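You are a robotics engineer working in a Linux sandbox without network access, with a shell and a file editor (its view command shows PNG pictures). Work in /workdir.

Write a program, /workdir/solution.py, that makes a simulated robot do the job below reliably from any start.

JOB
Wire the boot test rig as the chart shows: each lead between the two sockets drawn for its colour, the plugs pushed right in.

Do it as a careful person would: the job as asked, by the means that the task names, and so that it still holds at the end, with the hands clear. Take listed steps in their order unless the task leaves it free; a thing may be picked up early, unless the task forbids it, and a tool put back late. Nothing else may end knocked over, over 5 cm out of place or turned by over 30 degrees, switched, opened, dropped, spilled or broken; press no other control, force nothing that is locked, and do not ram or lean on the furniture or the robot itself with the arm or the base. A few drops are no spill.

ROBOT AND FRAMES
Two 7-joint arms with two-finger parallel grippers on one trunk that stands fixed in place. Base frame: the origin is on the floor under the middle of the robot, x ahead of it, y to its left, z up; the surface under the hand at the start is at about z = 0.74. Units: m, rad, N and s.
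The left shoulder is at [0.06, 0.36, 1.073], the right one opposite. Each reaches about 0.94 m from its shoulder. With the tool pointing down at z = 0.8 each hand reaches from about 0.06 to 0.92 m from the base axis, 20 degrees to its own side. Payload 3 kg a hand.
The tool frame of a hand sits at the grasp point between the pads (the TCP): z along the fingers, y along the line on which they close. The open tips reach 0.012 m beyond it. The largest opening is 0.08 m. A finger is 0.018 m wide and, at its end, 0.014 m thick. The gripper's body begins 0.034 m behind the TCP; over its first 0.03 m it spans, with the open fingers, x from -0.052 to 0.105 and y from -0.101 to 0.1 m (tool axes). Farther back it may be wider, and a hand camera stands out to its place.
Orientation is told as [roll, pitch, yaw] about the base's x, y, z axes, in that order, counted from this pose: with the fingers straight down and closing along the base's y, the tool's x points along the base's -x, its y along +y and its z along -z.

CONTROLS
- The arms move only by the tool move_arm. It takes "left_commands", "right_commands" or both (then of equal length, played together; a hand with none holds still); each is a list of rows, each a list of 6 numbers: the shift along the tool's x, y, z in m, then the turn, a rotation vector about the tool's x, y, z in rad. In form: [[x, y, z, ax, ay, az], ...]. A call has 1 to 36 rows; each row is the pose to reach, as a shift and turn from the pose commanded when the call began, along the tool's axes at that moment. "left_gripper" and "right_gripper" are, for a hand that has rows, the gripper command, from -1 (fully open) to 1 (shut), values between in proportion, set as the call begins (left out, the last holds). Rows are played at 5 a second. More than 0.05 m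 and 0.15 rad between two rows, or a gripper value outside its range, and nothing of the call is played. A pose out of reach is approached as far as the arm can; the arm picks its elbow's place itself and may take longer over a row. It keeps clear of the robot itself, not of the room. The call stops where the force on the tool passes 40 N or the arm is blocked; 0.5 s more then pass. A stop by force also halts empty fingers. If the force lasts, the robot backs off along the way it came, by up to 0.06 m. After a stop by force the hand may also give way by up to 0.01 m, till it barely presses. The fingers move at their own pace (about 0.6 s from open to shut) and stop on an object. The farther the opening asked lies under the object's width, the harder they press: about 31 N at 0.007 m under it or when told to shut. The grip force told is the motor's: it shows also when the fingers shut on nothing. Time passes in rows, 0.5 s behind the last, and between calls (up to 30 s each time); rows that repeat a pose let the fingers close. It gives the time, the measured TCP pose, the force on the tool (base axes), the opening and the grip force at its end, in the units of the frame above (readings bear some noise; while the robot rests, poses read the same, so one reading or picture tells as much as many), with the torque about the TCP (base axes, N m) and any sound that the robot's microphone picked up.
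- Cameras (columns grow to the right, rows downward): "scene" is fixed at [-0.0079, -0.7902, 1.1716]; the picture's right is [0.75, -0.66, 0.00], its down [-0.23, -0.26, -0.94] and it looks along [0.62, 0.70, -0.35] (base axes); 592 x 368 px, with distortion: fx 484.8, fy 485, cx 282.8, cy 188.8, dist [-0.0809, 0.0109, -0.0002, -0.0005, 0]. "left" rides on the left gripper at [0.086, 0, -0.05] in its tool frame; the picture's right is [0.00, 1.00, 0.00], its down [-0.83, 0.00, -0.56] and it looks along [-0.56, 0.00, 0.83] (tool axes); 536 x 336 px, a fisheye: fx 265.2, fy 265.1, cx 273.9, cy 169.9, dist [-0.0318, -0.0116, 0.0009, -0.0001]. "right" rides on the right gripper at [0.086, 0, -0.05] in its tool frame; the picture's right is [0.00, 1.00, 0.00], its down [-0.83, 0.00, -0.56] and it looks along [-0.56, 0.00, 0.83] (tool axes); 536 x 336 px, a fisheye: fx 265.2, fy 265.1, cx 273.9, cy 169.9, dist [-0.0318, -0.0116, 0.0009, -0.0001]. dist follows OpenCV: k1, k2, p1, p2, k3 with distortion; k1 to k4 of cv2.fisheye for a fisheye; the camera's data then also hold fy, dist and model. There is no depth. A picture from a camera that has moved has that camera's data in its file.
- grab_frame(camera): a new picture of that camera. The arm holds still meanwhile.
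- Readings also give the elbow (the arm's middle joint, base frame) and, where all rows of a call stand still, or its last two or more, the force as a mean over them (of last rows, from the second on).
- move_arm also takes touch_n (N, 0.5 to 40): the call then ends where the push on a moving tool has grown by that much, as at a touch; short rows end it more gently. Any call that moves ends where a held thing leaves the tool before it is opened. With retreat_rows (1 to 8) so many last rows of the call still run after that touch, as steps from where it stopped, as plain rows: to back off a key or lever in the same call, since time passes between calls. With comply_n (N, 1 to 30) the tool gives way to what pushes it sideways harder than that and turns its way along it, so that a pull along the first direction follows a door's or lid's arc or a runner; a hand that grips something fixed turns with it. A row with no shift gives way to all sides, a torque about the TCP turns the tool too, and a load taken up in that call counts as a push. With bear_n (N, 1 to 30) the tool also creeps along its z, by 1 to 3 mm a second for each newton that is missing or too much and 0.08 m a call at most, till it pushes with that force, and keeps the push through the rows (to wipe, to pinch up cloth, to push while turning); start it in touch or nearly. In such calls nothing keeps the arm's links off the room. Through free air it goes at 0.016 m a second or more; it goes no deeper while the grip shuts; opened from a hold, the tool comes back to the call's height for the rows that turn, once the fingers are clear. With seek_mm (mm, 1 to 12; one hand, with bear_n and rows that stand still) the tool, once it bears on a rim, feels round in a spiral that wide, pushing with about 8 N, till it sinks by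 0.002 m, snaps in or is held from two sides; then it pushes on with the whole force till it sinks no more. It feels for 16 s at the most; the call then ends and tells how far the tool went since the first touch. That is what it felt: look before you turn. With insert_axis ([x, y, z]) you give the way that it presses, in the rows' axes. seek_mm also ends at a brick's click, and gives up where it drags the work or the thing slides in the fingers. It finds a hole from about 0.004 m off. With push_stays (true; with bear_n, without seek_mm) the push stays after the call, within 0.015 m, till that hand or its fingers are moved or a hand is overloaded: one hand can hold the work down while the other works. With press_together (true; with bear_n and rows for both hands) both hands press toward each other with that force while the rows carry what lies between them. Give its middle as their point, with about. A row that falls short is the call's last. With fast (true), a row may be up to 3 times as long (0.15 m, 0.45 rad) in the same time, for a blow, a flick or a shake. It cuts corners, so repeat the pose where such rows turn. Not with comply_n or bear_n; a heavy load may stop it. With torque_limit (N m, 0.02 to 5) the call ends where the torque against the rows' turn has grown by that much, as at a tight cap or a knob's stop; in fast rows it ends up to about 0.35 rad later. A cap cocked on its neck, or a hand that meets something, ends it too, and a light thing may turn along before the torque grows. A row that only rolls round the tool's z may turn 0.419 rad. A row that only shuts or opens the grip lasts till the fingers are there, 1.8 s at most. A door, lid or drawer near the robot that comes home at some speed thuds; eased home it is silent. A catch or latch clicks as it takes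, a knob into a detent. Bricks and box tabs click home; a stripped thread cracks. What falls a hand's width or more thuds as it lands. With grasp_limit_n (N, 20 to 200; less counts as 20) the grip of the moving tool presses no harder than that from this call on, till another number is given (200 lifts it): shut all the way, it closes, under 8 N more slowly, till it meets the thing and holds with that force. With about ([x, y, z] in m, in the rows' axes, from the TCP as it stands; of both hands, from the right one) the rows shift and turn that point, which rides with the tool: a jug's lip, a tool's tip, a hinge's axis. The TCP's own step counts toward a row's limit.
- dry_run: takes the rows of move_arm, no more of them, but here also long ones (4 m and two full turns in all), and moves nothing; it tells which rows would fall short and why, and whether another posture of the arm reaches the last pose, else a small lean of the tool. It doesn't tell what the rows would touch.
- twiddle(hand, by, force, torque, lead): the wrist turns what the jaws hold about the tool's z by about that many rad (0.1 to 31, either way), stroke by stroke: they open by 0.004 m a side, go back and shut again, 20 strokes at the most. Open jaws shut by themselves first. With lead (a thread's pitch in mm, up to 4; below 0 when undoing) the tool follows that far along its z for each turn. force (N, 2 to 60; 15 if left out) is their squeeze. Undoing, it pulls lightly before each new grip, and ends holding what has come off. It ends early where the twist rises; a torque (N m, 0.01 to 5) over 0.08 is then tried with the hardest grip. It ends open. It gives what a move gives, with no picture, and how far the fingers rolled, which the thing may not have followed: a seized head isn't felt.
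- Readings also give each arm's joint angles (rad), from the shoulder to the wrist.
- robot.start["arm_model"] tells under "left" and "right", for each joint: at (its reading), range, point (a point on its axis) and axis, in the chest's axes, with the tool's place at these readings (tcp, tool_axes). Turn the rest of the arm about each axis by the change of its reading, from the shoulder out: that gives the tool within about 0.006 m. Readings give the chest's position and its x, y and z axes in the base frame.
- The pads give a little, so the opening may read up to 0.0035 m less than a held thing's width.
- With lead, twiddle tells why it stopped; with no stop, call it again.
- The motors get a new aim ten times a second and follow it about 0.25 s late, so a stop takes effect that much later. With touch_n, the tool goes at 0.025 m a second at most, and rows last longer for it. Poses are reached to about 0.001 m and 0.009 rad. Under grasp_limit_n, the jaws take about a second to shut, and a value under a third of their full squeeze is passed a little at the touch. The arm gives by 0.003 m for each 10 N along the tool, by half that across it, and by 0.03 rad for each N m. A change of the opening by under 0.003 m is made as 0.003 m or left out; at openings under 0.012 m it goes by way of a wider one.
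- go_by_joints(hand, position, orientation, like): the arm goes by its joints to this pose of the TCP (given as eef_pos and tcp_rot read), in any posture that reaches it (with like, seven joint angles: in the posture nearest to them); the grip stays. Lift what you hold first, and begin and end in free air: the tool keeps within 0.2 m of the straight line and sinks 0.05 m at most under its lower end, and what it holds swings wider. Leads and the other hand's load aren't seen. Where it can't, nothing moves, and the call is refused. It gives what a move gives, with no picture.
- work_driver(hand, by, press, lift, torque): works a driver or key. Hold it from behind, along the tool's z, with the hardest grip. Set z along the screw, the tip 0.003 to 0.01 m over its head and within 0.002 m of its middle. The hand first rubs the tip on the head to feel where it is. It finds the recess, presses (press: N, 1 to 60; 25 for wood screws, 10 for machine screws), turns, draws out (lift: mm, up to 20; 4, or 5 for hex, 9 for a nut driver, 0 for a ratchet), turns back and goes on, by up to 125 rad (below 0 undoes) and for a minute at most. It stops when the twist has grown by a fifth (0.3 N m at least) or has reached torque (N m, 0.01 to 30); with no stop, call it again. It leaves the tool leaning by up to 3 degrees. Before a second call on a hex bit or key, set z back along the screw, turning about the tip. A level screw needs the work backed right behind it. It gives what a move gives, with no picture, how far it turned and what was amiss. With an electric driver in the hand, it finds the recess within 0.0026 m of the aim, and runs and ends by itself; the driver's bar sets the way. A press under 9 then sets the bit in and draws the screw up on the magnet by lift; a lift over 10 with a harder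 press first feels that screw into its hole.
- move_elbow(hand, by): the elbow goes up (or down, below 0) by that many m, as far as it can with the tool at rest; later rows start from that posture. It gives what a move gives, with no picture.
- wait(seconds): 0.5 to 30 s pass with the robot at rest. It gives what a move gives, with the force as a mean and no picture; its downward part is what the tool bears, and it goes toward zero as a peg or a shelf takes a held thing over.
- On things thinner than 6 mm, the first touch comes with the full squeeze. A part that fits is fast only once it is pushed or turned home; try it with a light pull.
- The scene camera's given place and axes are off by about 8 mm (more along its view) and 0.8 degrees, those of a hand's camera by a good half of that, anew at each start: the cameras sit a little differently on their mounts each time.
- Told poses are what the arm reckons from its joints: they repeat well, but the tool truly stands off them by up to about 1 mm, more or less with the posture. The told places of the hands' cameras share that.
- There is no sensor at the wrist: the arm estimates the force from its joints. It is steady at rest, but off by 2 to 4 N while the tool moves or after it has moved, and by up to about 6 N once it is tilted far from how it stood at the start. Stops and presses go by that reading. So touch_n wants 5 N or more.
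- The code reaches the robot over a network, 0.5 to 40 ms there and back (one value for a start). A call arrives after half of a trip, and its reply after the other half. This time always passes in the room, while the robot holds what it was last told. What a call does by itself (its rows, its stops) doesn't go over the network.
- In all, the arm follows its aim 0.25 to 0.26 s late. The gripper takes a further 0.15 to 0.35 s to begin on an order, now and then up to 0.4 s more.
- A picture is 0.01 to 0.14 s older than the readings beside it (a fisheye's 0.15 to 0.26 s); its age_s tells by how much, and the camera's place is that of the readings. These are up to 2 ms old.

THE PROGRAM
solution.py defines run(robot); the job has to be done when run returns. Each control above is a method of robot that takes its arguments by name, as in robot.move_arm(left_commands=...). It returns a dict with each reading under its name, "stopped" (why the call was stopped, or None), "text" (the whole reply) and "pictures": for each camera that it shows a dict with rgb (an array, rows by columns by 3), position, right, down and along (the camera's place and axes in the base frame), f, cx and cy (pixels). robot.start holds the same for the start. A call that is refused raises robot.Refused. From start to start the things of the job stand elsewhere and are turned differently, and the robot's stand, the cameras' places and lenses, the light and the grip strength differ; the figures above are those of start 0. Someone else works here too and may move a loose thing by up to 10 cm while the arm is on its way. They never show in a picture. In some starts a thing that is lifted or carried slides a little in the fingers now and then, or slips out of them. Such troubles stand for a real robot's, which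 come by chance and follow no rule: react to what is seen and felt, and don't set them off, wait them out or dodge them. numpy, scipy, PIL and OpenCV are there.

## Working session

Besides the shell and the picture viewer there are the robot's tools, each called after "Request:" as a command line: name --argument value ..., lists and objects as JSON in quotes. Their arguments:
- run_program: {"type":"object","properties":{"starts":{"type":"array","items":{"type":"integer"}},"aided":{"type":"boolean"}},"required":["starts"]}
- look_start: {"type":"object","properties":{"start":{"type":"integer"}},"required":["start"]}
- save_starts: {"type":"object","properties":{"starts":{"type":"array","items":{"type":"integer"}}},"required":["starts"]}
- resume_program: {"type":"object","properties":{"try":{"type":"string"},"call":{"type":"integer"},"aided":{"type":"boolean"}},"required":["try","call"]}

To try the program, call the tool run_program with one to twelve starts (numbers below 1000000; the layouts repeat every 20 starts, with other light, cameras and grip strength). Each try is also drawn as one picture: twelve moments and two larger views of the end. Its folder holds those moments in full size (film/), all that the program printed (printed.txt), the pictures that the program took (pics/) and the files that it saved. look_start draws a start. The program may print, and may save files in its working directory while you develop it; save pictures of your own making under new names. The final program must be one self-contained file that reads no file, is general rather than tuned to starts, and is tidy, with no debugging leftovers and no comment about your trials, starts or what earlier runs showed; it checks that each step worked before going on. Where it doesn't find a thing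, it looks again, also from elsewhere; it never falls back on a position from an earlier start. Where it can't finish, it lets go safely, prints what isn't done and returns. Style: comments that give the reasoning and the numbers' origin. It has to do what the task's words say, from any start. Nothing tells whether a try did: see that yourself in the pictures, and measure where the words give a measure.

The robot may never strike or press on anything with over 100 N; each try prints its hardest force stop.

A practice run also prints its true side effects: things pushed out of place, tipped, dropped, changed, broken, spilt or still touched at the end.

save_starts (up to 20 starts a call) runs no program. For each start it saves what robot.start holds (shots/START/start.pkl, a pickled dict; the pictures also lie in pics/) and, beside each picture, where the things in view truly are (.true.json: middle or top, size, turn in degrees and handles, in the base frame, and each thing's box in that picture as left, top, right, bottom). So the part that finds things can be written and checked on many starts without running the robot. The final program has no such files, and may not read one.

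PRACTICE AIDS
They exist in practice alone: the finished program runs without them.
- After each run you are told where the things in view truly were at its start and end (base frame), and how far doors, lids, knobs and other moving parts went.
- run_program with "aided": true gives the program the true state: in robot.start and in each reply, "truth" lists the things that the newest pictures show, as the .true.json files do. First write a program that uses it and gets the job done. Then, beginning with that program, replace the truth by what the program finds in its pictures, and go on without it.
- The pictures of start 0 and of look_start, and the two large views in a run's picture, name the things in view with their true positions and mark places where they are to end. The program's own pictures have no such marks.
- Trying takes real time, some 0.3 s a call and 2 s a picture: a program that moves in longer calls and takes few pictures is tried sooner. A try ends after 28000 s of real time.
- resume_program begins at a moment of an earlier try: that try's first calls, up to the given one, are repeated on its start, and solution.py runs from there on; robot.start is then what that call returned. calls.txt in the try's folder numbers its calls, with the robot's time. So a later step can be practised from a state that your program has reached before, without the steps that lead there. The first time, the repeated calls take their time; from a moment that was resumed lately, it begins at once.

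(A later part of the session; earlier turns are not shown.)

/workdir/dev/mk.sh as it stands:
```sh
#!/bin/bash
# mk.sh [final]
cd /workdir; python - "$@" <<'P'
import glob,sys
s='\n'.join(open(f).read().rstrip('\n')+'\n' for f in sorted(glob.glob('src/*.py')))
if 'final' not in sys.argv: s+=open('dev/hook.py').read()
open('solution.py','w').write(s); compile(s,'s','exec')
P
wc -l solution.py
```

```bash
cd /workdir && cat src/f_job.py; cat dev/hook.py; cat dev/brief.sh
```

```text
# ----------------------------------------------------------------------------
# The job.
# ----------------------------------------------------------------------------

FLUSH = 0.002  # a plug that stands out less is home: twice the error of the measurement
PUSH_LIMIT = 37.0  # N: plugs take up to 25, friction adds to that, and the arm stops at 40
SUNK = 0.0018  # a light tap takes a pin 2.5 mm or more into its socket; on the rim, taps agree to 0.5 mm
# Taps, in mm to the left and up. A socket takes a pin that is 1.2 mm off, and the height is the less sure.
TAPS = ((4.5, 0), (0, 0), (0, -2), (0, 2), (-1.8, -1), (1.8, -1), (-1.8, 1), (1.8, 1), (0, -4), (0, 4),
        (-1.8, -3), (1.8, -3), (-1.8, 3), (1.8, 3), (-3.6, 0), (3.6, -2), (-3.6, -2), (0, -6), (0, 6))


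class Job:
    def __init__(self, robot):
        self.rig = Rig()
        self.hands = {side: Hand(robot, side, self.rig) for side in ("left", "right")}
        self.hand = self.hands["right"]
        self.pushed = set()  # the sockets whose plug has snapped in or stood a full push
        self.home = set()  # the sockets whose plug was seen to sit flush

    def use(self, hand):
        """One hand works at a time; the other waits aside."""
        if hand is not self.hand:
            self.hand.park()
            self.hand = hand

    # --- Looking -------------------------------------------------------------

    def find_instruments(self, names):
        """Searches from over the bench's middle, then from other sides; returns the pictures."""
        views, missing = [], list(names)
        for x, y in ((0.38, -0.03), (0.45, 0.10), (0.30, -0.18), (0.50, -0.10), (0.30, 0.15)):
            views.append(self.hand.look_from(np.array([x, y, 1.05]), 0.0, np.radians(12)))
            missing = [name for name in missing if not self.rig.search(views[-1], name)]
            if not missing:
                return views
        raise Setback(f"not found: {', '.join(missing)}")

    def calibrate(self, hand):
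        """Pictures from above and from three sides tell the camera's turn from its shift."""
        self.use(hand)
        for _ in range(3):
            views = self.find_instruments(CASES)
            middle, yaw = self.rig.point("ammeter", -0.08 * hand.sign, SOCKET_HEIGHT), self.rig.front()[1]
            views.append(hand.look_from(middle - 0.15 * heading(yaw) + 0.26 * UP, yaw, np.radians(-20)))
            for turn in (0.8, 0.0, -0.8):
                way = yaw + turn * hand.sign
                views.append(hand.look_from(middle - 0.15 * heading(way) + 0.16 * UP, way, np.radians(8)))
            if self.rig.calibrate(views, hand.mount) < 0.5:
                self.rig.learn_faces(views)
                return
            hand.mount[:] = 0
        raise Setback(f"the {hand.side} camera can't be calibrated")

    def overview(self, left=0.0):
        """Maps the bench from its front edge to the panels, and follows the instruments."""
        middle, yaw = self.rig.front()
        view = self.hand.look_from(middle + turned(yaw) @ [-0.23, left, 0.35], yaw, np.radians(-10))
        for name in CASES:
            self.rig.follow(view, name)
        return BenchMap(view, self.rig, middle + turned(yaw) @ [-0.16, left, 0.0], 0.24, 0.42)

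    def close_view(self, point):
        """Maps the bench from straight over a point, where a thing's height does not shift it."""
        yaw = self.rig.front()[1]
        view = self.hand.look_from(point + turned(yaw) @ [-0.02, 0.0, 0.23], yaw, np.radians(-22))
        return BenchMap(view, self.rig, point, 0.18, 0.22)

    def find_plugs(self, colour, count):
        """The overview and up to so many loose plugs; looks along the panels and to the sides if need be."""
        bench = self.overview()
        plugs = bench.plugs(colour)
        middle, yaw = self.rig.front()
        for out, left in ((0.07, 0.0), (0.07, 0.17), (0.07, -0.17), (0.22, 0.3), (0.22, -0.3), (0.25, 0.0)):
            if plugs and plugs[0].score > 0.72:
                break
            plugs = sorted(plugs + self.close_view(middle + turned(yaw) @ [-out, left, 0.0]).plugs(colour),
                           key=lambda plug: -plug.score)
        if not plugs:
            raise Setback(f"no loose {colour} plug is in sight")
        return bench, plugs[:count]

    def gap(self, socket, colour, side):
        """How far the plug stands out of this socket, or None. Seen from aside, one that lies under it doesn't count."""
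        mouth, yaw = self.rig.mouth(socket)
        view = self.hand.look_from(mouth + turned(yaw) @ [-0.12, 0.05 * side, 0.17], yaw, np.radians(-5))
        self.follow(view, socket)
        return plug_gap(view, self.rig, socket, colour)

    def follow(self, view, socket):
        if not self.rig.follow(view, socket[0]):
            raise Setback(f"the {socket[0]} is not in sight")

    # --- Taking a plug -------------------------------------------------------

    def hand_for(self, colour, *poses):
        """A hand that reaches all these poses, or None; black and yellow lie on the left."""
        sides = ("left", "right") if colour in ("black", "yellow") else ("right", "left")
        return next((self.hands[side] for side in sides if self.hands[side].reaches(*poses)), None)

    def lower(self, pose, opening):
        """Brings the fingers down to a pose; slowly from the height at which the hand could meet something."""
        hand = self.hand
        pose = hand.wound(pose)
        hand.go(*hand.way_over(pose), rest=1, **hand.fingers(opening))
        hand.go(pose, step=CREEP, touch_n=TOUCH)

    def touch_down(self, pose, opening):
        """Feels for the bench, since the arm's height is up to 2.5 mm off; a plug then sits at a known height."""
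        hand = self.hand
        self.lower(raised(pose, 0.004), opening)
        hand.move(hand.wound(raised(pose, -0.006)), step=0.0012, touch_n=LIGHT_TOUCH)
        hand.ease(-UP)

    def let_go(self, opening):
        """Opens the fingers just enough, for their neighbours' sake, and draws them up."""
        hand = self.hand
        hand.set_opening(opening)
        hand.move(raised(hand.pose(), 0.04), step=0.01)
        hand.move(hand.over(hand.pose()))

    def lay_down(self, pose, opening):
        hand = self.hand
        pose = hand.wound(pose)
        hand.move(*hand.way_over(pose), step=0.025)
        hand.move(pose, step=CREEP, touch_n=LIGHT_TOUCH)
        self.let_go(opening)

    def rake(self, bench, plug):
        """Draws a plug away from the panels; says whether there was a way to."""
        for start, end in islice(rakes(bench, plug), 4):
            hand = self.hand if self.hand.reaches(start) else self.hand_for(plug.colour, start)
            if hand:
                self.use(hand)
                self.touch_down(start, 0.0)
                stroke = raised(hand.pose(), 0.001)
                hand.move(stroke, stroke + end - start, step=CREEP, touch_n=TOUCH)
                # Away from the plug before rising, so as not to roll it.
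                hand.move(advanced(raised(hand.pose(), 0.004), 0.004), step=0.01)
                hand.move(hand.over(hand.pose()), step=0.02)
                return True
        return False

    def tow(self, overview, bench, plug, socket):
        """Lifts a plug out by its body or cable and lays it before its socket; says whether there was a way to."""
        for pose, opening, behind in islice(pinches(bench, plug), 8):
            rest = resting_place(overview, plug.colour, socket, behind)
            reverse = np.pi if np.cos(pose[3] - plug.yaw) < 0 else 0.0
            goal = np.r_[rest.middle[:2] - behind * heading(rest.yaw)[:2], pose[2], rest.yaw + reverse, pose[4]]
            hand = self.rig.hand_clearance(goal, opening) > HAND_GAP and self.hand_for(plug.colour, pose, goal)
            if hand:
                self.use(hand)
                self.touch_down(pose, opening)
                hand.set_opening(0.0)
                hand.go(hand.over(hand.pose()), step=CREEP, touch_n=TOUCH)
                self.lay_down(goal, opening)
                return True
        return False

    # --- Plugging in ---------------------------------------------------------

    def socket_pose(self, socket, colour, back=0.0):
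        """The pose at which a gripped plug's body is so far before its socket."""
        mouth, yaw = self.rig.mouth(socket)
        return advanced(on_bench(mouth - UP * SHAPES[colour].height / 2, yaw, LEAN), -GRIP_BACK - back)

    def check_hold(self, colour):
        """The pads give up to 3.5 mm; a cable caught beside the plug adds 4."""
        excess = self.hand.reading("gripper_width") - SHAPES[colour].width
        if not -0.0035 < excess < 0.001:
            raise Setback(f"the {colour} plug is not held properly")

    def press(self, yaw, farthest):
        """Pushes on, 4 mm at a time, till the plug snaps in or the force is at its limit."""
        hand, way = self.hand, heading(yaw)
        for _ in range(int(farthest / 0.004)):
            ahead = min(0.004, (PUSH_LIMIT - hand.push(way)) * GIVE)
            if hand.snapped or ahead < 0.0007:
                break
            # It gives way to what pushes it aside, as when the instrument turns against its rail.
            aside = hand.push(turned(yaw)[:, 1])
            if hand.shove(turned(yaw) @ [ahead, -0.00015 * (aside - np.clip(aside, -3, 3)), 0.0], 2):
                break
        hand.ease(way)

    def feel_in(self, home, shape):
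        """Taps round the aim till the pin goes in deeper than on the rim, which the first tap finds."""
        hand = self.hand
        waiting, depths = list(TAPS), {}
        while waiting:
            tap = waiting.pop(0)
            aim = home + np.r_[turned(home[3]) @ [0.0, *tap] / 1000, 0, 0]
            clear = advanced(aim, min(depths.values()) - 0.003 if depths else -shape.pin - 0.007)
            if depths:
                hand.go(advanced(hand.pose(), (clear - hand.pose())[:3] @ heading(home[3])), clear, step=0.004, rest=1)
            else:
                hand.go(clear, step=CREEP, rest=1, touch_n=TOUCH)
            hand.move(advanced(aim, 0.003), step=0.001, touch_n=LIGHT_TOUCH)
            depths[tap] = (hand.pose() - home)[:3] @ heading(home[3])
            deepest = max(depths, key=depths.get)
            if hand.snapped or depths[tap] > min(depths.values()) + SUNK:
                return True
            if depths[deepest] > min(depths.values()) + SUNK:
                del depths[deepest]
                waiting.insert(0, deepest)
        hand.move(advanced(hand.pose(), -0.04), step=CREEP)
        return False

    def insert(self, socket, colour):
        """Carries the held plug to its socket and pushes it in."""
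        hand, shape = self.hand, SHAPES[colour]
        hand.go(*hand.way_over(self.socket_pose(socket, colour, 0.08)), step=0.025, rest=2)
        self.check_hold(colour)
        self.follow(hand.view(), socket)
        # A second look from near by, where the arm's error is that of the push.
        hand.go(hand.wound(raised(self.socket_pose(socket, colour, 0.045), 0.03)), step=0.015, rest=2)
        self.follow(hand.view(), socket)
        home = hand.wound(self.socket_pose(socket, colour))
        hand.go(advanced(home, -shape.pin - 0.015), step=CREEP, touch_n=TOUCH)
        self.check_hold(colour)
        hand.snapped = False
        if not self.feel_in(home, shape):
            raise Setback(f"the {colour} plug did not find its socket")
        # The pin, the arm's give at the limit, and the 3 cm by which the instrument may slide to its rail.
        self.press(home[3], shape.pin + PUSH_LIMIT * GIVE + 0.03)
        self.rig.filled.add(socket)
        if hand.snapped:
            self.pushed.add(socket)
        self.let_go(opening_for(shape.width) + 0.003)

    def push_home(self, socket, colour, gap):
        """Shuts the fingers round the sleeve, where they bear on the body's shoulder and can't slide."""
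        mouth, yaw = self.rig.mouth(socket)
        shape = SHAPES[colour]
        edge = tool_axes(yaw, LEAN) @ [-FINGER_WIDTH / 2, 0.0, FINGER_TIP]  # the tips' front edge
        pose = np.r_[mouth - edge - heading(yaw) * (gap + shape.length + 0.002), yaw, LEAN]
        hand = self.hand if self.hand.reaches(pose) else self.hand_for(colour, pose)
        if not hand:
            raise Setback(f"no hand reaches the {colour} plug")
        self.use(hand)
        self.lower(pose, 0.024)
        hand.set_opening(0.0)
        hand.snapped = False
        self.press(yaw, gap + PUSH_LIMIT * GIVE + 0.03)
        self.pushed.add(socket)
        self.let_go(0.024)

    def check_socket(self, socket, colour):
        """A plug is home if it looks flush, and has snapped in or stood a full push on its shoulder."""
        self.home.discard(socket)
        for pushes_left in (2, 1, 0):
            gap = self.gap(socket, colour, self.hand.sign)
            if gap is None or gap > FLUSH and socket in self.pushed:
                # A cable may cross the line of sight.
                gaps = [g for g in (gap, self.gap(socket, colour, -self.hand.sign)) if g is not None]
                gap = min(gaps, default=None)
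            if gap is None:
                self.rig.filled.discard(socket)
                self.pushed.discard(socket)
                raise Setback(f"the {colour} plug is not in its socket")
            self.rig.filled.add(socket)
            if gap < FLUSH and socket in self.pushed:
                self.home.add(socket)
                return
            if pushes_left:
                self.push_home(socket, colour, max(gap, 0.0035))
        raise Setback(f"the {colour} plug stands out by {1000 * gap:.0f} mm")

    def plug_in(self, overview, plug, socket):
        colour = plug.colour
        opening = opening_for(SHAPES[colour].width)
        self.touch_down(grip_pose(plug), opening)
        self.hand.set_opening(0.0)
        try:
            self.check_hold(colour)
        except Setback:
            self.let_go(opening)
            raise
        try:
            self.hand.go(self.hand.over(self.hand.pose()), step=0.015)
            self.insert(socket, colour)
        except Setback:
            self.lay_down(grip_pose(resting_place(overview, colour, socket)), opening)
            raise
        self.check_socket(socket, colour)

    def choose(self, bench, plugs, sockets):
        """The plug that is easiest to grip, and its socket."""
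        plug = max(plugs, key=lambda plug: min(grip_clearance(self.rig, plug), 0.03)
                   + (0.02 if grip_room(bench, plug) > 0.001 else 0.0))
        if len(plugs) == 1:
            return plug, min(sockets, key=lambda socket: np.linalg.norm(self.rig.mouth(socket)[0] - plug.middle))
        # The lead keeps its U: seen along the pins, the left plug goes to the left socket.
        other = plugs[plugs[0] is plug]
        return plug, sockets[int((other.middle - plug.middle) @ turned(plug.yaw)[:, 1] > 0)]

    def advance(self, colour):
        """One step toward wiring this lead: a plug goes in, or is moved to where it can be gripped."""
        for socket in CHART[colour]:
            if socket in self.rig.filled - self.home:
                return self.check_socket(socket, colour)
        sockets = [socket for socket in CHART[colour] if socket not in self.home]
        overview, plugs = self.find_plugs(colour, len(sockets))
        rough, socket = self.choose(overview, plugs, sockets)
        bench = self.close_view(rough.middle)
        near = [plug for plug in bench.plugs(colour) if np.linalg.norm(plug.middle - rough.middle) < 0.03]
        if not near:
            raise Setback(f"the {colour} plug is no longer where it was")
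        plug = min(near, key=lambda plug: np.linalg.norm(plug.middle - rough.middle))

        clear = grip_clearance(self.rig, plug) > HAND_GAP
        free = grip_room(bench, plug) > 0.001
        hand = clear and self.hand_for(colour, grip_pose(plug), self.socket_pose(socket, colour))
        if not (hand and free):
            if not clear and self.rake(bench, plug) or self.tow(overview, bench, plug, socket):
                return
            if not hand:
                if self.rake(bench, plug):
                    return
                raise Setback(f"the {colour} plug can't be got at")
        self.use(hand)
        self.plug_in(overview, plug, socket)

    def recover(self):
        """Lets go of anything and rises, so that the next step starts afresh."""
        if self.hand.pose()[2] < self.rig.table_z + TRAVEL_HEIGHT - 0.005:
            self.let_go(0.025)

    def attempt(self, step, *arguments):
        try:
            step(*arguments)
        except (Setback, self.hand.robot.Refused) as setback:
            print(f"Trying again: {setback}")
            self.recover()

    def unwired(self, colour):
        return [socket for socket in CHART[colour] if socket not in self.home]

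    def wire(self):
        for hand in self.hands.values():
            self.calibrate(hand)
        # A lead that resists is left for the next round: by then the others lie differently.
        for _ in range(3):
            for colour in CHART:
                self.use(self.hands["left" if colour in ("black", "yellow") else "right"]) if self.unwired(colour) else None
                for _ in range(8):
                    if self.unwired(colour):
                        self.attempt(self.advance, colour)
            # Work on one lead may have loosened another.
            for colour, sockets in CHART.items():
                for socket in self.rig.filled.intersection(sockets):
                    self.attempt(self.check_socket, socket, colour)
            if not any(map(self.unwired, CHART)):
                return


def run(robot):
    job = Job(robot)
    try:
        job.wire()
    except (Setback, robot.Refused) as setback:
        print(f"Giving up: {setback}")
        job.recover()
    job.hand.park()
    missing = [f"{colour} into {name} {label}" for colour in CHART for name, label in job.unwired(colour)]
    print("Not done: " + ", ".join(missing) if missing else "All eight plugs are home.")

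# ================= dev hooks =================
import pickle as _pk, traceback as _tb, time as _tm, builtins as _bi
_LOG=open('log.txt','w')
def log(*a): _bi.print(*a,file=_LOG,flush=True)
def print(*a): log('PRINT',*a); _bi.print(*a) if not str(a[0]).startswith('Trying') else None
_NM={'bench supply':'supply','ammeter':'ammeter','boot dock':'dock'}
class _P:
    def __init__(s,r): s.r=r; s.start=r.start; s.Refused=r.Refused; s.n=0; s.k=0; s.truth=[]; s.t=0; s.tag=''
    def __getattr__(s,name):
        def f(**k):
            s.k+=1
            if s.t>_CAP: raise RuntimeError('dev time cap')
            try: o=getattr(s.r,name)(**k)
            except s.r.Refused as e: log('REFUSED',name,e); raise
            if name=='grab_frame':
                c=k['camera']; s.truth=o.get('truth',[]); j=_J[0]
                fn=f's{s.n:03d}_{c}_{s.tag}'; s.n+=1
                _pk.dump(dict(pic=o['pictures'][c],truth=s.truth,cam=c,mount=j.hands[c].mount.copy(),rig={k:({n:tuple(f) for n,f in v.items()} if k=='faces' else v) for k,v in j.rig.__dict__.items()},last={k:v for k,v in j.hands[c].reply.items() if k!='pictures'}),open(fn+'.pkl','wb')); log(f'  #{s.k} PIC',fn)
                if s.tag=='insert':
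                    p=j.hand.pose()
                    for t in s.truth:
                        if 'plug' in t['name'] and np.linalg.norm(t['centre']-p[:3])<0.03: log('  inhand',np.round((t['centre']-p[:3])@turned(p[3])*1000-([6.5,0,-10.7] if 'white' in t['name'] else [9.5,0,-8.7]),1),t['tilt'])
            elif name=='dry_run':
                if 'every' not in o['text']: log('  dry',o['text'][:130])
            else:
                h=k.get('hand') or('left' if 'left_commands' in k else 'right'); s.t=o['time']
                ex={a:(round(float(b),2) if isinstance(b,float) else b) for a,b in k.items() if 'commands' not in a and a not in('insert_axis','like','position','orientation')}
                log(f"  #{s.k} {s.t:.1f} {h[0]} n{len(k.get(h+'_commands',[]))} {ex or ''} p{o[h+'_eef_pos']} r{np.round(o[h+'_tcp_rot'],2).tolist()} F{o[h+'_wrist_force']} w{o[h+'_gripper_width']} {'HEARD '+str(o['heard']) if o.get('heard') else ''} {('STOP '+o['stopped'].split('; the comm')[0].replace('the force on the tool changed by as much as was asked','touch').replace('stopped in row ','').replace(' hand)',')')) if o['stopped'] else ''}")
            return o
        return f
_CAP=1100; _J=[None]; _R=[None]
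def _fmt(x):
    if isinstance(x,Plug): return f'<{x.colour} {np.round(x.middle[:2],3).tolist()} {np.degrees(x.yaw):.0f} s{x.score:.2f} n{0 if x.cable is None else len(x.cable)}{_err(x)}>'
    if isinstance(x,Hand): return x.side
    if isinstance(x,(BenchMap,View,Rig)): return ''
    if isinstance(x,np.ndarray): return str(np.round(x,3).tolist())
    if isinstance(x,(list,tuple)): return '('+' '.join(map(_fmt,x))+')'
    if isinstance(x,(float,np.floating)): return f'{x:.4f}'
    return str(x)
def _err(p):
    T=[t for t in _R[0].truth if t['name'].startswith(p.colour) and 'plug' in t['name']]
    if not T or p.cable is None: return ''
    t=min(T,key=lambda t:np.linalg.norm(t['centre']-p.middle)); d=(t['centre']-p.middle)@turned(p.yaw)*1000-[0 if p.colour=='white' else 3.5,0,0]
    return f" err {d[0]:.1f} {d[1]:.1f} z{d[2]:.1f} {(np.degrees(p.yaw)-t['yaw'])%180-90:.0f}d t{t['tilt']}"
def _tpose(n):
    for t in _R[0].truth:
        if _NM.get(t['name'])==n: a=np.radians(t['yaw']+90); return np.r_[(np.array(t['centre'])-0.08*heading(a))[:2],a]
def _wrap(o,name,pre=True,post=False,tag=False,extra=None):
    f=getattr(o,name) if not isinstance(o,dict) else o[name]
    def g(*a,**k):
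        if pre: log(name.upper(),*[_fmt(x) for x in a[1:]])
        if tag: _R[0].tag=name
        r=f(*a,**k)
        if post: log(' ',name,*([] if pre else [_fmt(x) for x in a[1:]]),'->',_fmt(r),extra(a,r) if extra else '')
        return r
    if isinstance(o,dict): o[name]=g
    else: setattr(o,name,g)
def _fe(a,r):
    rig,n=a[0],a[2]; t=_tpose(n)
    if t is None or n not in rig.poses: return f'{_LK[0]:.2f} dz {(rig.levels.get(n,0.74)-0.74)*1000:.1f}'
    d=np.r_[(t-rig.poses[n])[:2],0]@turned(t[2])*1000
    return f'{_LK[0]:.2f} dz {(rig.levels.get(n,0.74)-0.74)*1000:.1f} err {d[0]:.1f} {d[1]:.1f} {np.degrees(t[2]-rig.poses[n][2]):.1f}d'
def _ge(a,r):
    j,so,c,_=a; t=_tpose(so[0]); T=[t for t in _R[0].truth if t['name'].startswith(c) and 'plug' in t['name']]
    if t is None or not T: return ''
    m=panel_points(t,0.74,CASES[so[0]].marks[so[1]].right,0.034); p=min(T,key=lambda t:np.linalg.norm(t['centre']-m))
    return 'true '+str(np.round((m-p['centre'])@turned(t[2])*1000-[14.5 if c=='white' else 11.5,0,0],1).tolist())
for _n in('calibrate','overview','close_view','insert'): _wrap(Job,_n,tag=True)
for _n in('advance','plug_in','push_home','lay_down','press','touch_down'): _wrap(Job,_n)
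for _n in('rake','tow'): _wrap(Job,_n,post=True)
for _n in('find_plugs','choose','hand_for'): _wrap(Job,_n,pre=False,post=True)
_wrap(Job,'gap',pre=False,post=True,tag=True,extra=_ge)
for _n in('follow','search'): _wrap(Rig,_n,pre=False,post=True,extra=_fe)
_wrap(Rig,'calibrate',pre=False,post=True)
_wrap(globals(),'grip_room',pre=False,post=True)
_LK=[0]; _ff=Rig._fit_face
def _nf(*a): r=_ff(*a); _LK[0]=r[0]; return r
Rig._fit_face=_nf
_fi=Job.feel_in
def _nfi(j,home,shape):
    log('FEEL_IN',_fmt(home)); h=j.hand; r=_fi(j,home,shape); log('  felt',r,np.round((h.pose()-home)[:3]@turned(home[3])*1000+[shape.pin*1000,0,0],1)); return r
Job.feel_in=_nfi
_oi=Job.__init__
def _ni(s,r): _oi(s,r); _J[0]=s
Job.__init__=_ni
_run=run
def run(robot):
    _R[0]=_P(robot); t0=_tm.process_time()
    try: _run(_R[0])
    except Exception: log(_tb.format_exc()); _bi.print(_tb.format_exc()[-600:])
    log('END sim',_R[0].t,'calls',_R[0].k,'cpu',round(_tm.process_time()-t0))
#!/bin/bash
# brief.sh dir [from to]
grep -E "^(PRINT|PLUG_IN|RAKE|TOW|PUSH_HOME|END|REFUSED|Trace|  gap|  dry)|HEARD|False|STOP.*(passed|blocked|left the|seek|sank|felt)|  #[0-9]+ PIC.*close" $1/log.txt | sed -E 's/p\[.*F\[/F[/; s/stopped in row//; s/the force on the tool changed by as much as was asked/touch/' | cut -c1-170 | sed -n "${2:-1},${3:-200}p"
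```

```bash
cd /workdir && dev/mk.sh && nproc
```

```text
1401 solution.py
2
```

Request:
run_program --starts '[0,1,2,3]' --aided true

```text
start 0: the program ran to its end; ended at 812 s after 795 calls; force stops 1, the hardest at 40 N; side effects: none; picture: runs/008_start0/film.png
truly, at the start (base frame, m): black lead middle [0.451, 0.084, 0.743]; black test plug middle [0.484, -0.084, 0.746], turned 19.0 degrees; black test plug middle [0.529, -0.068, 0.746], turned 19.0 degrees; red lead middle [0.532, -0.358, 0.743]; red test plug middle [0.479, -0.244, 0.746], turned 22.0 degrees; red test plug middle [0.524, -0.226, 0.746], turned 22.0 degrees; yellow lead middle [0.366, 0.099, 0.743]; yellow test plug middle [0.402, -0.025, 0.746], turned 27.0 degrees; yellow test plug middle [0.445, -0.003, 0.746], turned 27.0 degrees; white lead middle [0.412, -0.366, 0.742]; white data plug middle [0.34, -0.214, 0.744], turned 17.0 degrees; white data plug middle [0.386, -0.2, 0.744], turned 17.0 degrees; bench supply middle [0.696, 0.015, 0.787], turned -91.0 degrees; ammeter middle [0.685, -0.156, 0.782], turned -96.0 degrees; boot dock middle [0.662, -0.316, 0.774], turned -102.0 degrees; wiring chart middle [0.871, -0.17, 0.917], turned -95.0 degrees
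truly, at the end (base frame, m): black lead middle [0.447, -0.117, 0.751]; black test plug middle [0.575, -0.297, 0.774], turned 78.0 degrees; black test plug middle [0.607, 0.036, 0.774], turned 89.0 degrees; red lead middle [0.477, -0.064, 0.756]; red test plug middle [0.605, -0.04, 0.774], turned -91.0 degrees; red test plug middle [0.599, -0.104, 0.774], turned -96.0 degrees; yellow lead middle [0.471, -0.179, 0.752]; yellow test plug middle [0.384, -0.103, 0.746], turned -109.0 degrees; yellow test plug middle [0.595, -0.146, 0.774], turned 84.0 degrees; white lead middle [0.458, -0.117, 0.756]; white data plug middle [0.604, 0.074, 0.774], turned -91.0 degrees; white data plug middle [0.562, -0.34, 0.774], turned -102.0 degrees
Not done: yellow into dock +

start 1: the program ran to its end; ended at 1103 s after 580 calls; force stops 0; side effects: black test lead a is still touched; red test lead is still touched; picture: runs/008_start1/film.png
truly, at the start (base frame, m): black lead middle [0.624, 0.205, 0.743]; black test plug middle [0.582, 0.038, 0.746], turned -6.0 degrees; black test plug middle [0.63, 0.033, 0.746], turned -6.0 degrees; red lead middle [0.567, -0.271, 0.743]; red test plug middle [0.533, -0.145, 0.746], turned 4.0 degrees; red test plug middle [0.581, -0.142, 0.746], turned 4.0 degrees; yellow lead middle [0.523, 0.207, 0.743]; yellow test plug middle [0.471, 0.088, 0.746], turned -13.0 degrees; yellow test plug middle [0.518, 0.078, 0.746], turned -13.0 degrees; white lead middle [0.487, -0.246, 0.742]; white data plug middle [0.441, -0.096, 0.744], turned 27.0 degrees; white data plug middle [0.484, -0.074, 0.744], turned 27.0 degrees; boot dock middle [0.754, -0.209, 0.774], turned -98.0 degrees; bench supply middle [0.754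, 0.133, 0.787], turned -91.0 degrees; ammeter middle [0.776, -0.04, 0.782], turned -89.0 degrees
truly, at the end (base frame, m): black lead middle [0.595, 0.197, 0.743]; black test plug middle [0.531, 0.043, 0.746], turned -19.0 degrees; black test plug middle [0.54, 0.032, 0.746], turned -20.0 degrees; red lead middle [0.557, 0.025, 0.756]; red test plug middle [0.674, 0.081, 0.774], turned -93.0 degrees; red test plug middle [0.686, 0.0, 0.774], turned -89.0 degrees; yellow lead middle [0.562, -0.107, 0.753]; yellow test plug middle [0.672, -0.153, 0.774], turned 82.0 degrees; yellow test plug middle [0.685, -0.042, 0.774], turned 90.0 degrees; white lead middle [0.547, -0.008, 0.755]; white data plug middle [0.676, 0.194, 0.774], turned -89.0 degrees; white data plug middle [0.655, -0.238, 0.773], turned -99.0 degrees; bench supply middle [0.769, 0.132, 0.787], turned -94.0 degrees; ammeter middle [0.777, -0.041, 0.782], turned -89.0 degrees; boot dock middle [0.755, -0.209, 0.774], turned -98.0 degrees; wiring chart middle [0.96, -0.066, 0.917], turned -88.0 degrees
_still(4, **self.fingers(opening))
    ~~~~~~~~~~~~~~~^^^^^^^^^^^^^^^^^^^^^^^^^^^^
  File "solution.py", line 776, in hold_still
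    return self.play(**{f"{self.side}_commands": [[0.0] * 6] * rows}, **options)
           ~~~~~~~~~^^^^^^^^^^^^^^^^^^^^^^^^^^^^^^^^^^^^^^^^^^^^^^^^^^^^^^^^^^^^
  File "solution.py", line 750, in play
    self.reply = self.robot.move_arm(**arguments)
                 ~~~~~~~~~~~~~~~~~~~^^^^^^^^^^^^^
  File "solution.py", line 1322, in f
    if s.t>_CAP: raise RuntimeError('dev time cap')
                 ^^^^^^^^^^^^^^^^^^^^^^^^^^^^^^^^^^
RuntimeError: dev time cap

start 2: the program ran to its end; ended at 667 s after 363 calls; force stops 1, the hardest at 40 N; side effects: none; picture: runs/008_start2/film.png
truly, at the start (base frame, m): black lead middle [0.493, 0.179, 0.743]; black test plug middle [0.502, 0.008, 0.746], turned 11.0 degrees; black test plug middle [0.549, 0.017, 0.746], turned 11.0 degrees; red lead middle [0.555, -0.269, 0.743]; red test plug middle [0.517, -0.145, 0.746], turned 6.0 degrees; red test plug middle [0.565, -0.14, 0.746], turned 6.0 degrees; yellow lead middle [0.397, -0.008, 0.743]; yellow test plug middle [0.4, -0.138, 0.746], turned 12.0 degrees; yellow test plug middle [0.447, -0.128, 0.746], turned 12.0 degrees; white lead middle [0.441, -0.401, 0.742]; white data plug middle [0.402, -0.238, 0.744], turned 5.0 degrees; white data plug middle [0.45, -0.233, 0.744], turned 5.0 degrees; boot dock middle [0.693, -0.298, 0.774], turned -96.0 degrees; bench supply middle [0.709, 0.042, 0.787], turned -85.0 degrees; ammeter middle [0.72, -0.14, 0.782], turned -97.0 degrees; wiring chart middle [0.913, -0.204, 0.917], turned -100.0 degrees
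truly, at the end (base frame, m): black lead middle [0.465, -0.111, 0.752]; black test plug middle [0.603, -0.286, 0.774], turned 83.0 degrees; black test plug middle [0.618, 0.053, 0.774], turned 95.0 degrees; red lead middle [0.509, -0.071, 0.767]; red test plug middle [0.624, -0.022, 0.774], turned -85.0 degrees; red test plug middle [0.634, -0.088, 0.774], turned -97.0 degrees; yellow lead middle [0.498, -0.161, 0.756]; yellow test plug middle [0.607, -0.245, 0.774], turned 84.0 degrees; yellow test plug middle [0.629, -0.129, 0.774], turned 83.0 degrees; white lead middle [0.478, -0.116, 0.755]; white data plug middle [0.611, 0.091, 0.774], turned -85.0 degrees; white data plug middle [0.593, -0.33, 0.774], turned -97.0 degrees
All eight plugs are home.

start 3: the program ran to its end; ended at 1100 s after 646 calls; force stops 3, the hardest at 44 N; side effects: white test lead a on the floor; white test lead b on the floor; picture: runs/008_start3/film.png
truly, at the start (base frame, m): black lead middle [0.561, 0.219, 0.745]; black test plug middle [0.615, 0.059, 0.746], turned 27.0 degrees; black test plug middle [0.658, 0.081, 0.746], turned 27.0 degrees; red lead middle [0.572, -0.193, 0.743]; red test plug middle [0.579, -0.064, 0.746], turned -14.0 degrees; red test plug middle [0.625, -0.075, 0.746], turned -14.0 degrees; yellow lead middle [0.573, 0.269, 0.743]; yellow test plug middle [0.524, 0.149, 0.746], turned -11.0 degrees; yellow test plug middle [0.571, 0.139, 0.746], turned -11.0 degrees; white lead middle [0.457, -0.206, 0.74]; white data plug middle [0.479, -0.04, 0.744], turned -16.0 degrees; white data plug middle [0.525, -0.053, 0.744], turned -16.0 degrees; bench supply middle [0.808, 0.157, 0.787], turned -88.0 degrees; boot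 dock middle [0.803, -0.182, 0.774], turned -95.0 degrees; ammeter middle [0.813, -0.015, 0.782], turned -87.0 degrees
truly, at the end (base frame, m): black lead middle [0.575, 0.035, 0.753]; black test plug middle [0.716, 0.172, 0.774], turned -87.0 degrees; black test plug middle [0.612, 0.07, 0.751], turned 15.0 degrees; red lead middle [0.604, 0.047, 0.752]; red test plug middle [0.719, 0.097, 0.774], turned -88.0 degrees; red test plug middle [0.735, 0.025, 0.774], turned -90.0 degrees; yellow lead middle [0.603, -0.057, 0.76]; yellow test plug middle [0.735, -0.017, 0.774], turned -90.0 degrees; yellow test plug middle [0.716, -0.13, 0.774], turned -95.0 degrees; white lead middle [0.43, -0.257, 0.004]; white data plug middle [0.388, -0.167, 0.009], turned 54.0 degrees; ammeter middle [0.826, -0.016, 0.782], turned -90.0 degrees; bench supply middle [0.808, 0.157, 0.787], turned -88.0 degrees; boot dock middle [0.803, -0.182, 0.774], turned -95.0 degrees
1363, in g
    r=f(*a,**k)
  File "solution.py", line 1001, in overview
    view = self.hand.look_from(middle + turned(yaw) @ [-0.23, left, 0.35], yaw, np.radians(-10))
  File "solution.py", line 829, in look_from
    return self.view()
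           ~~~~~~~~~^^
  File "solution.py", line 821, in view
    picture = self.robot.grab_frame(camera=self.side)["pictures"][self.side]
              ~~~~~~~~~~~~~~~~~~~~~^^^^^^^^^^^^^^^^^^
  File "solution.py", line 1322, in f
    if s.t>_CAP: raise RuntimeError('dev time cap')
                 ^^^^^^^^^^^^^^^^^^^^^^^^^^^^^^^^^^
RuntimeError: dev time cap
```

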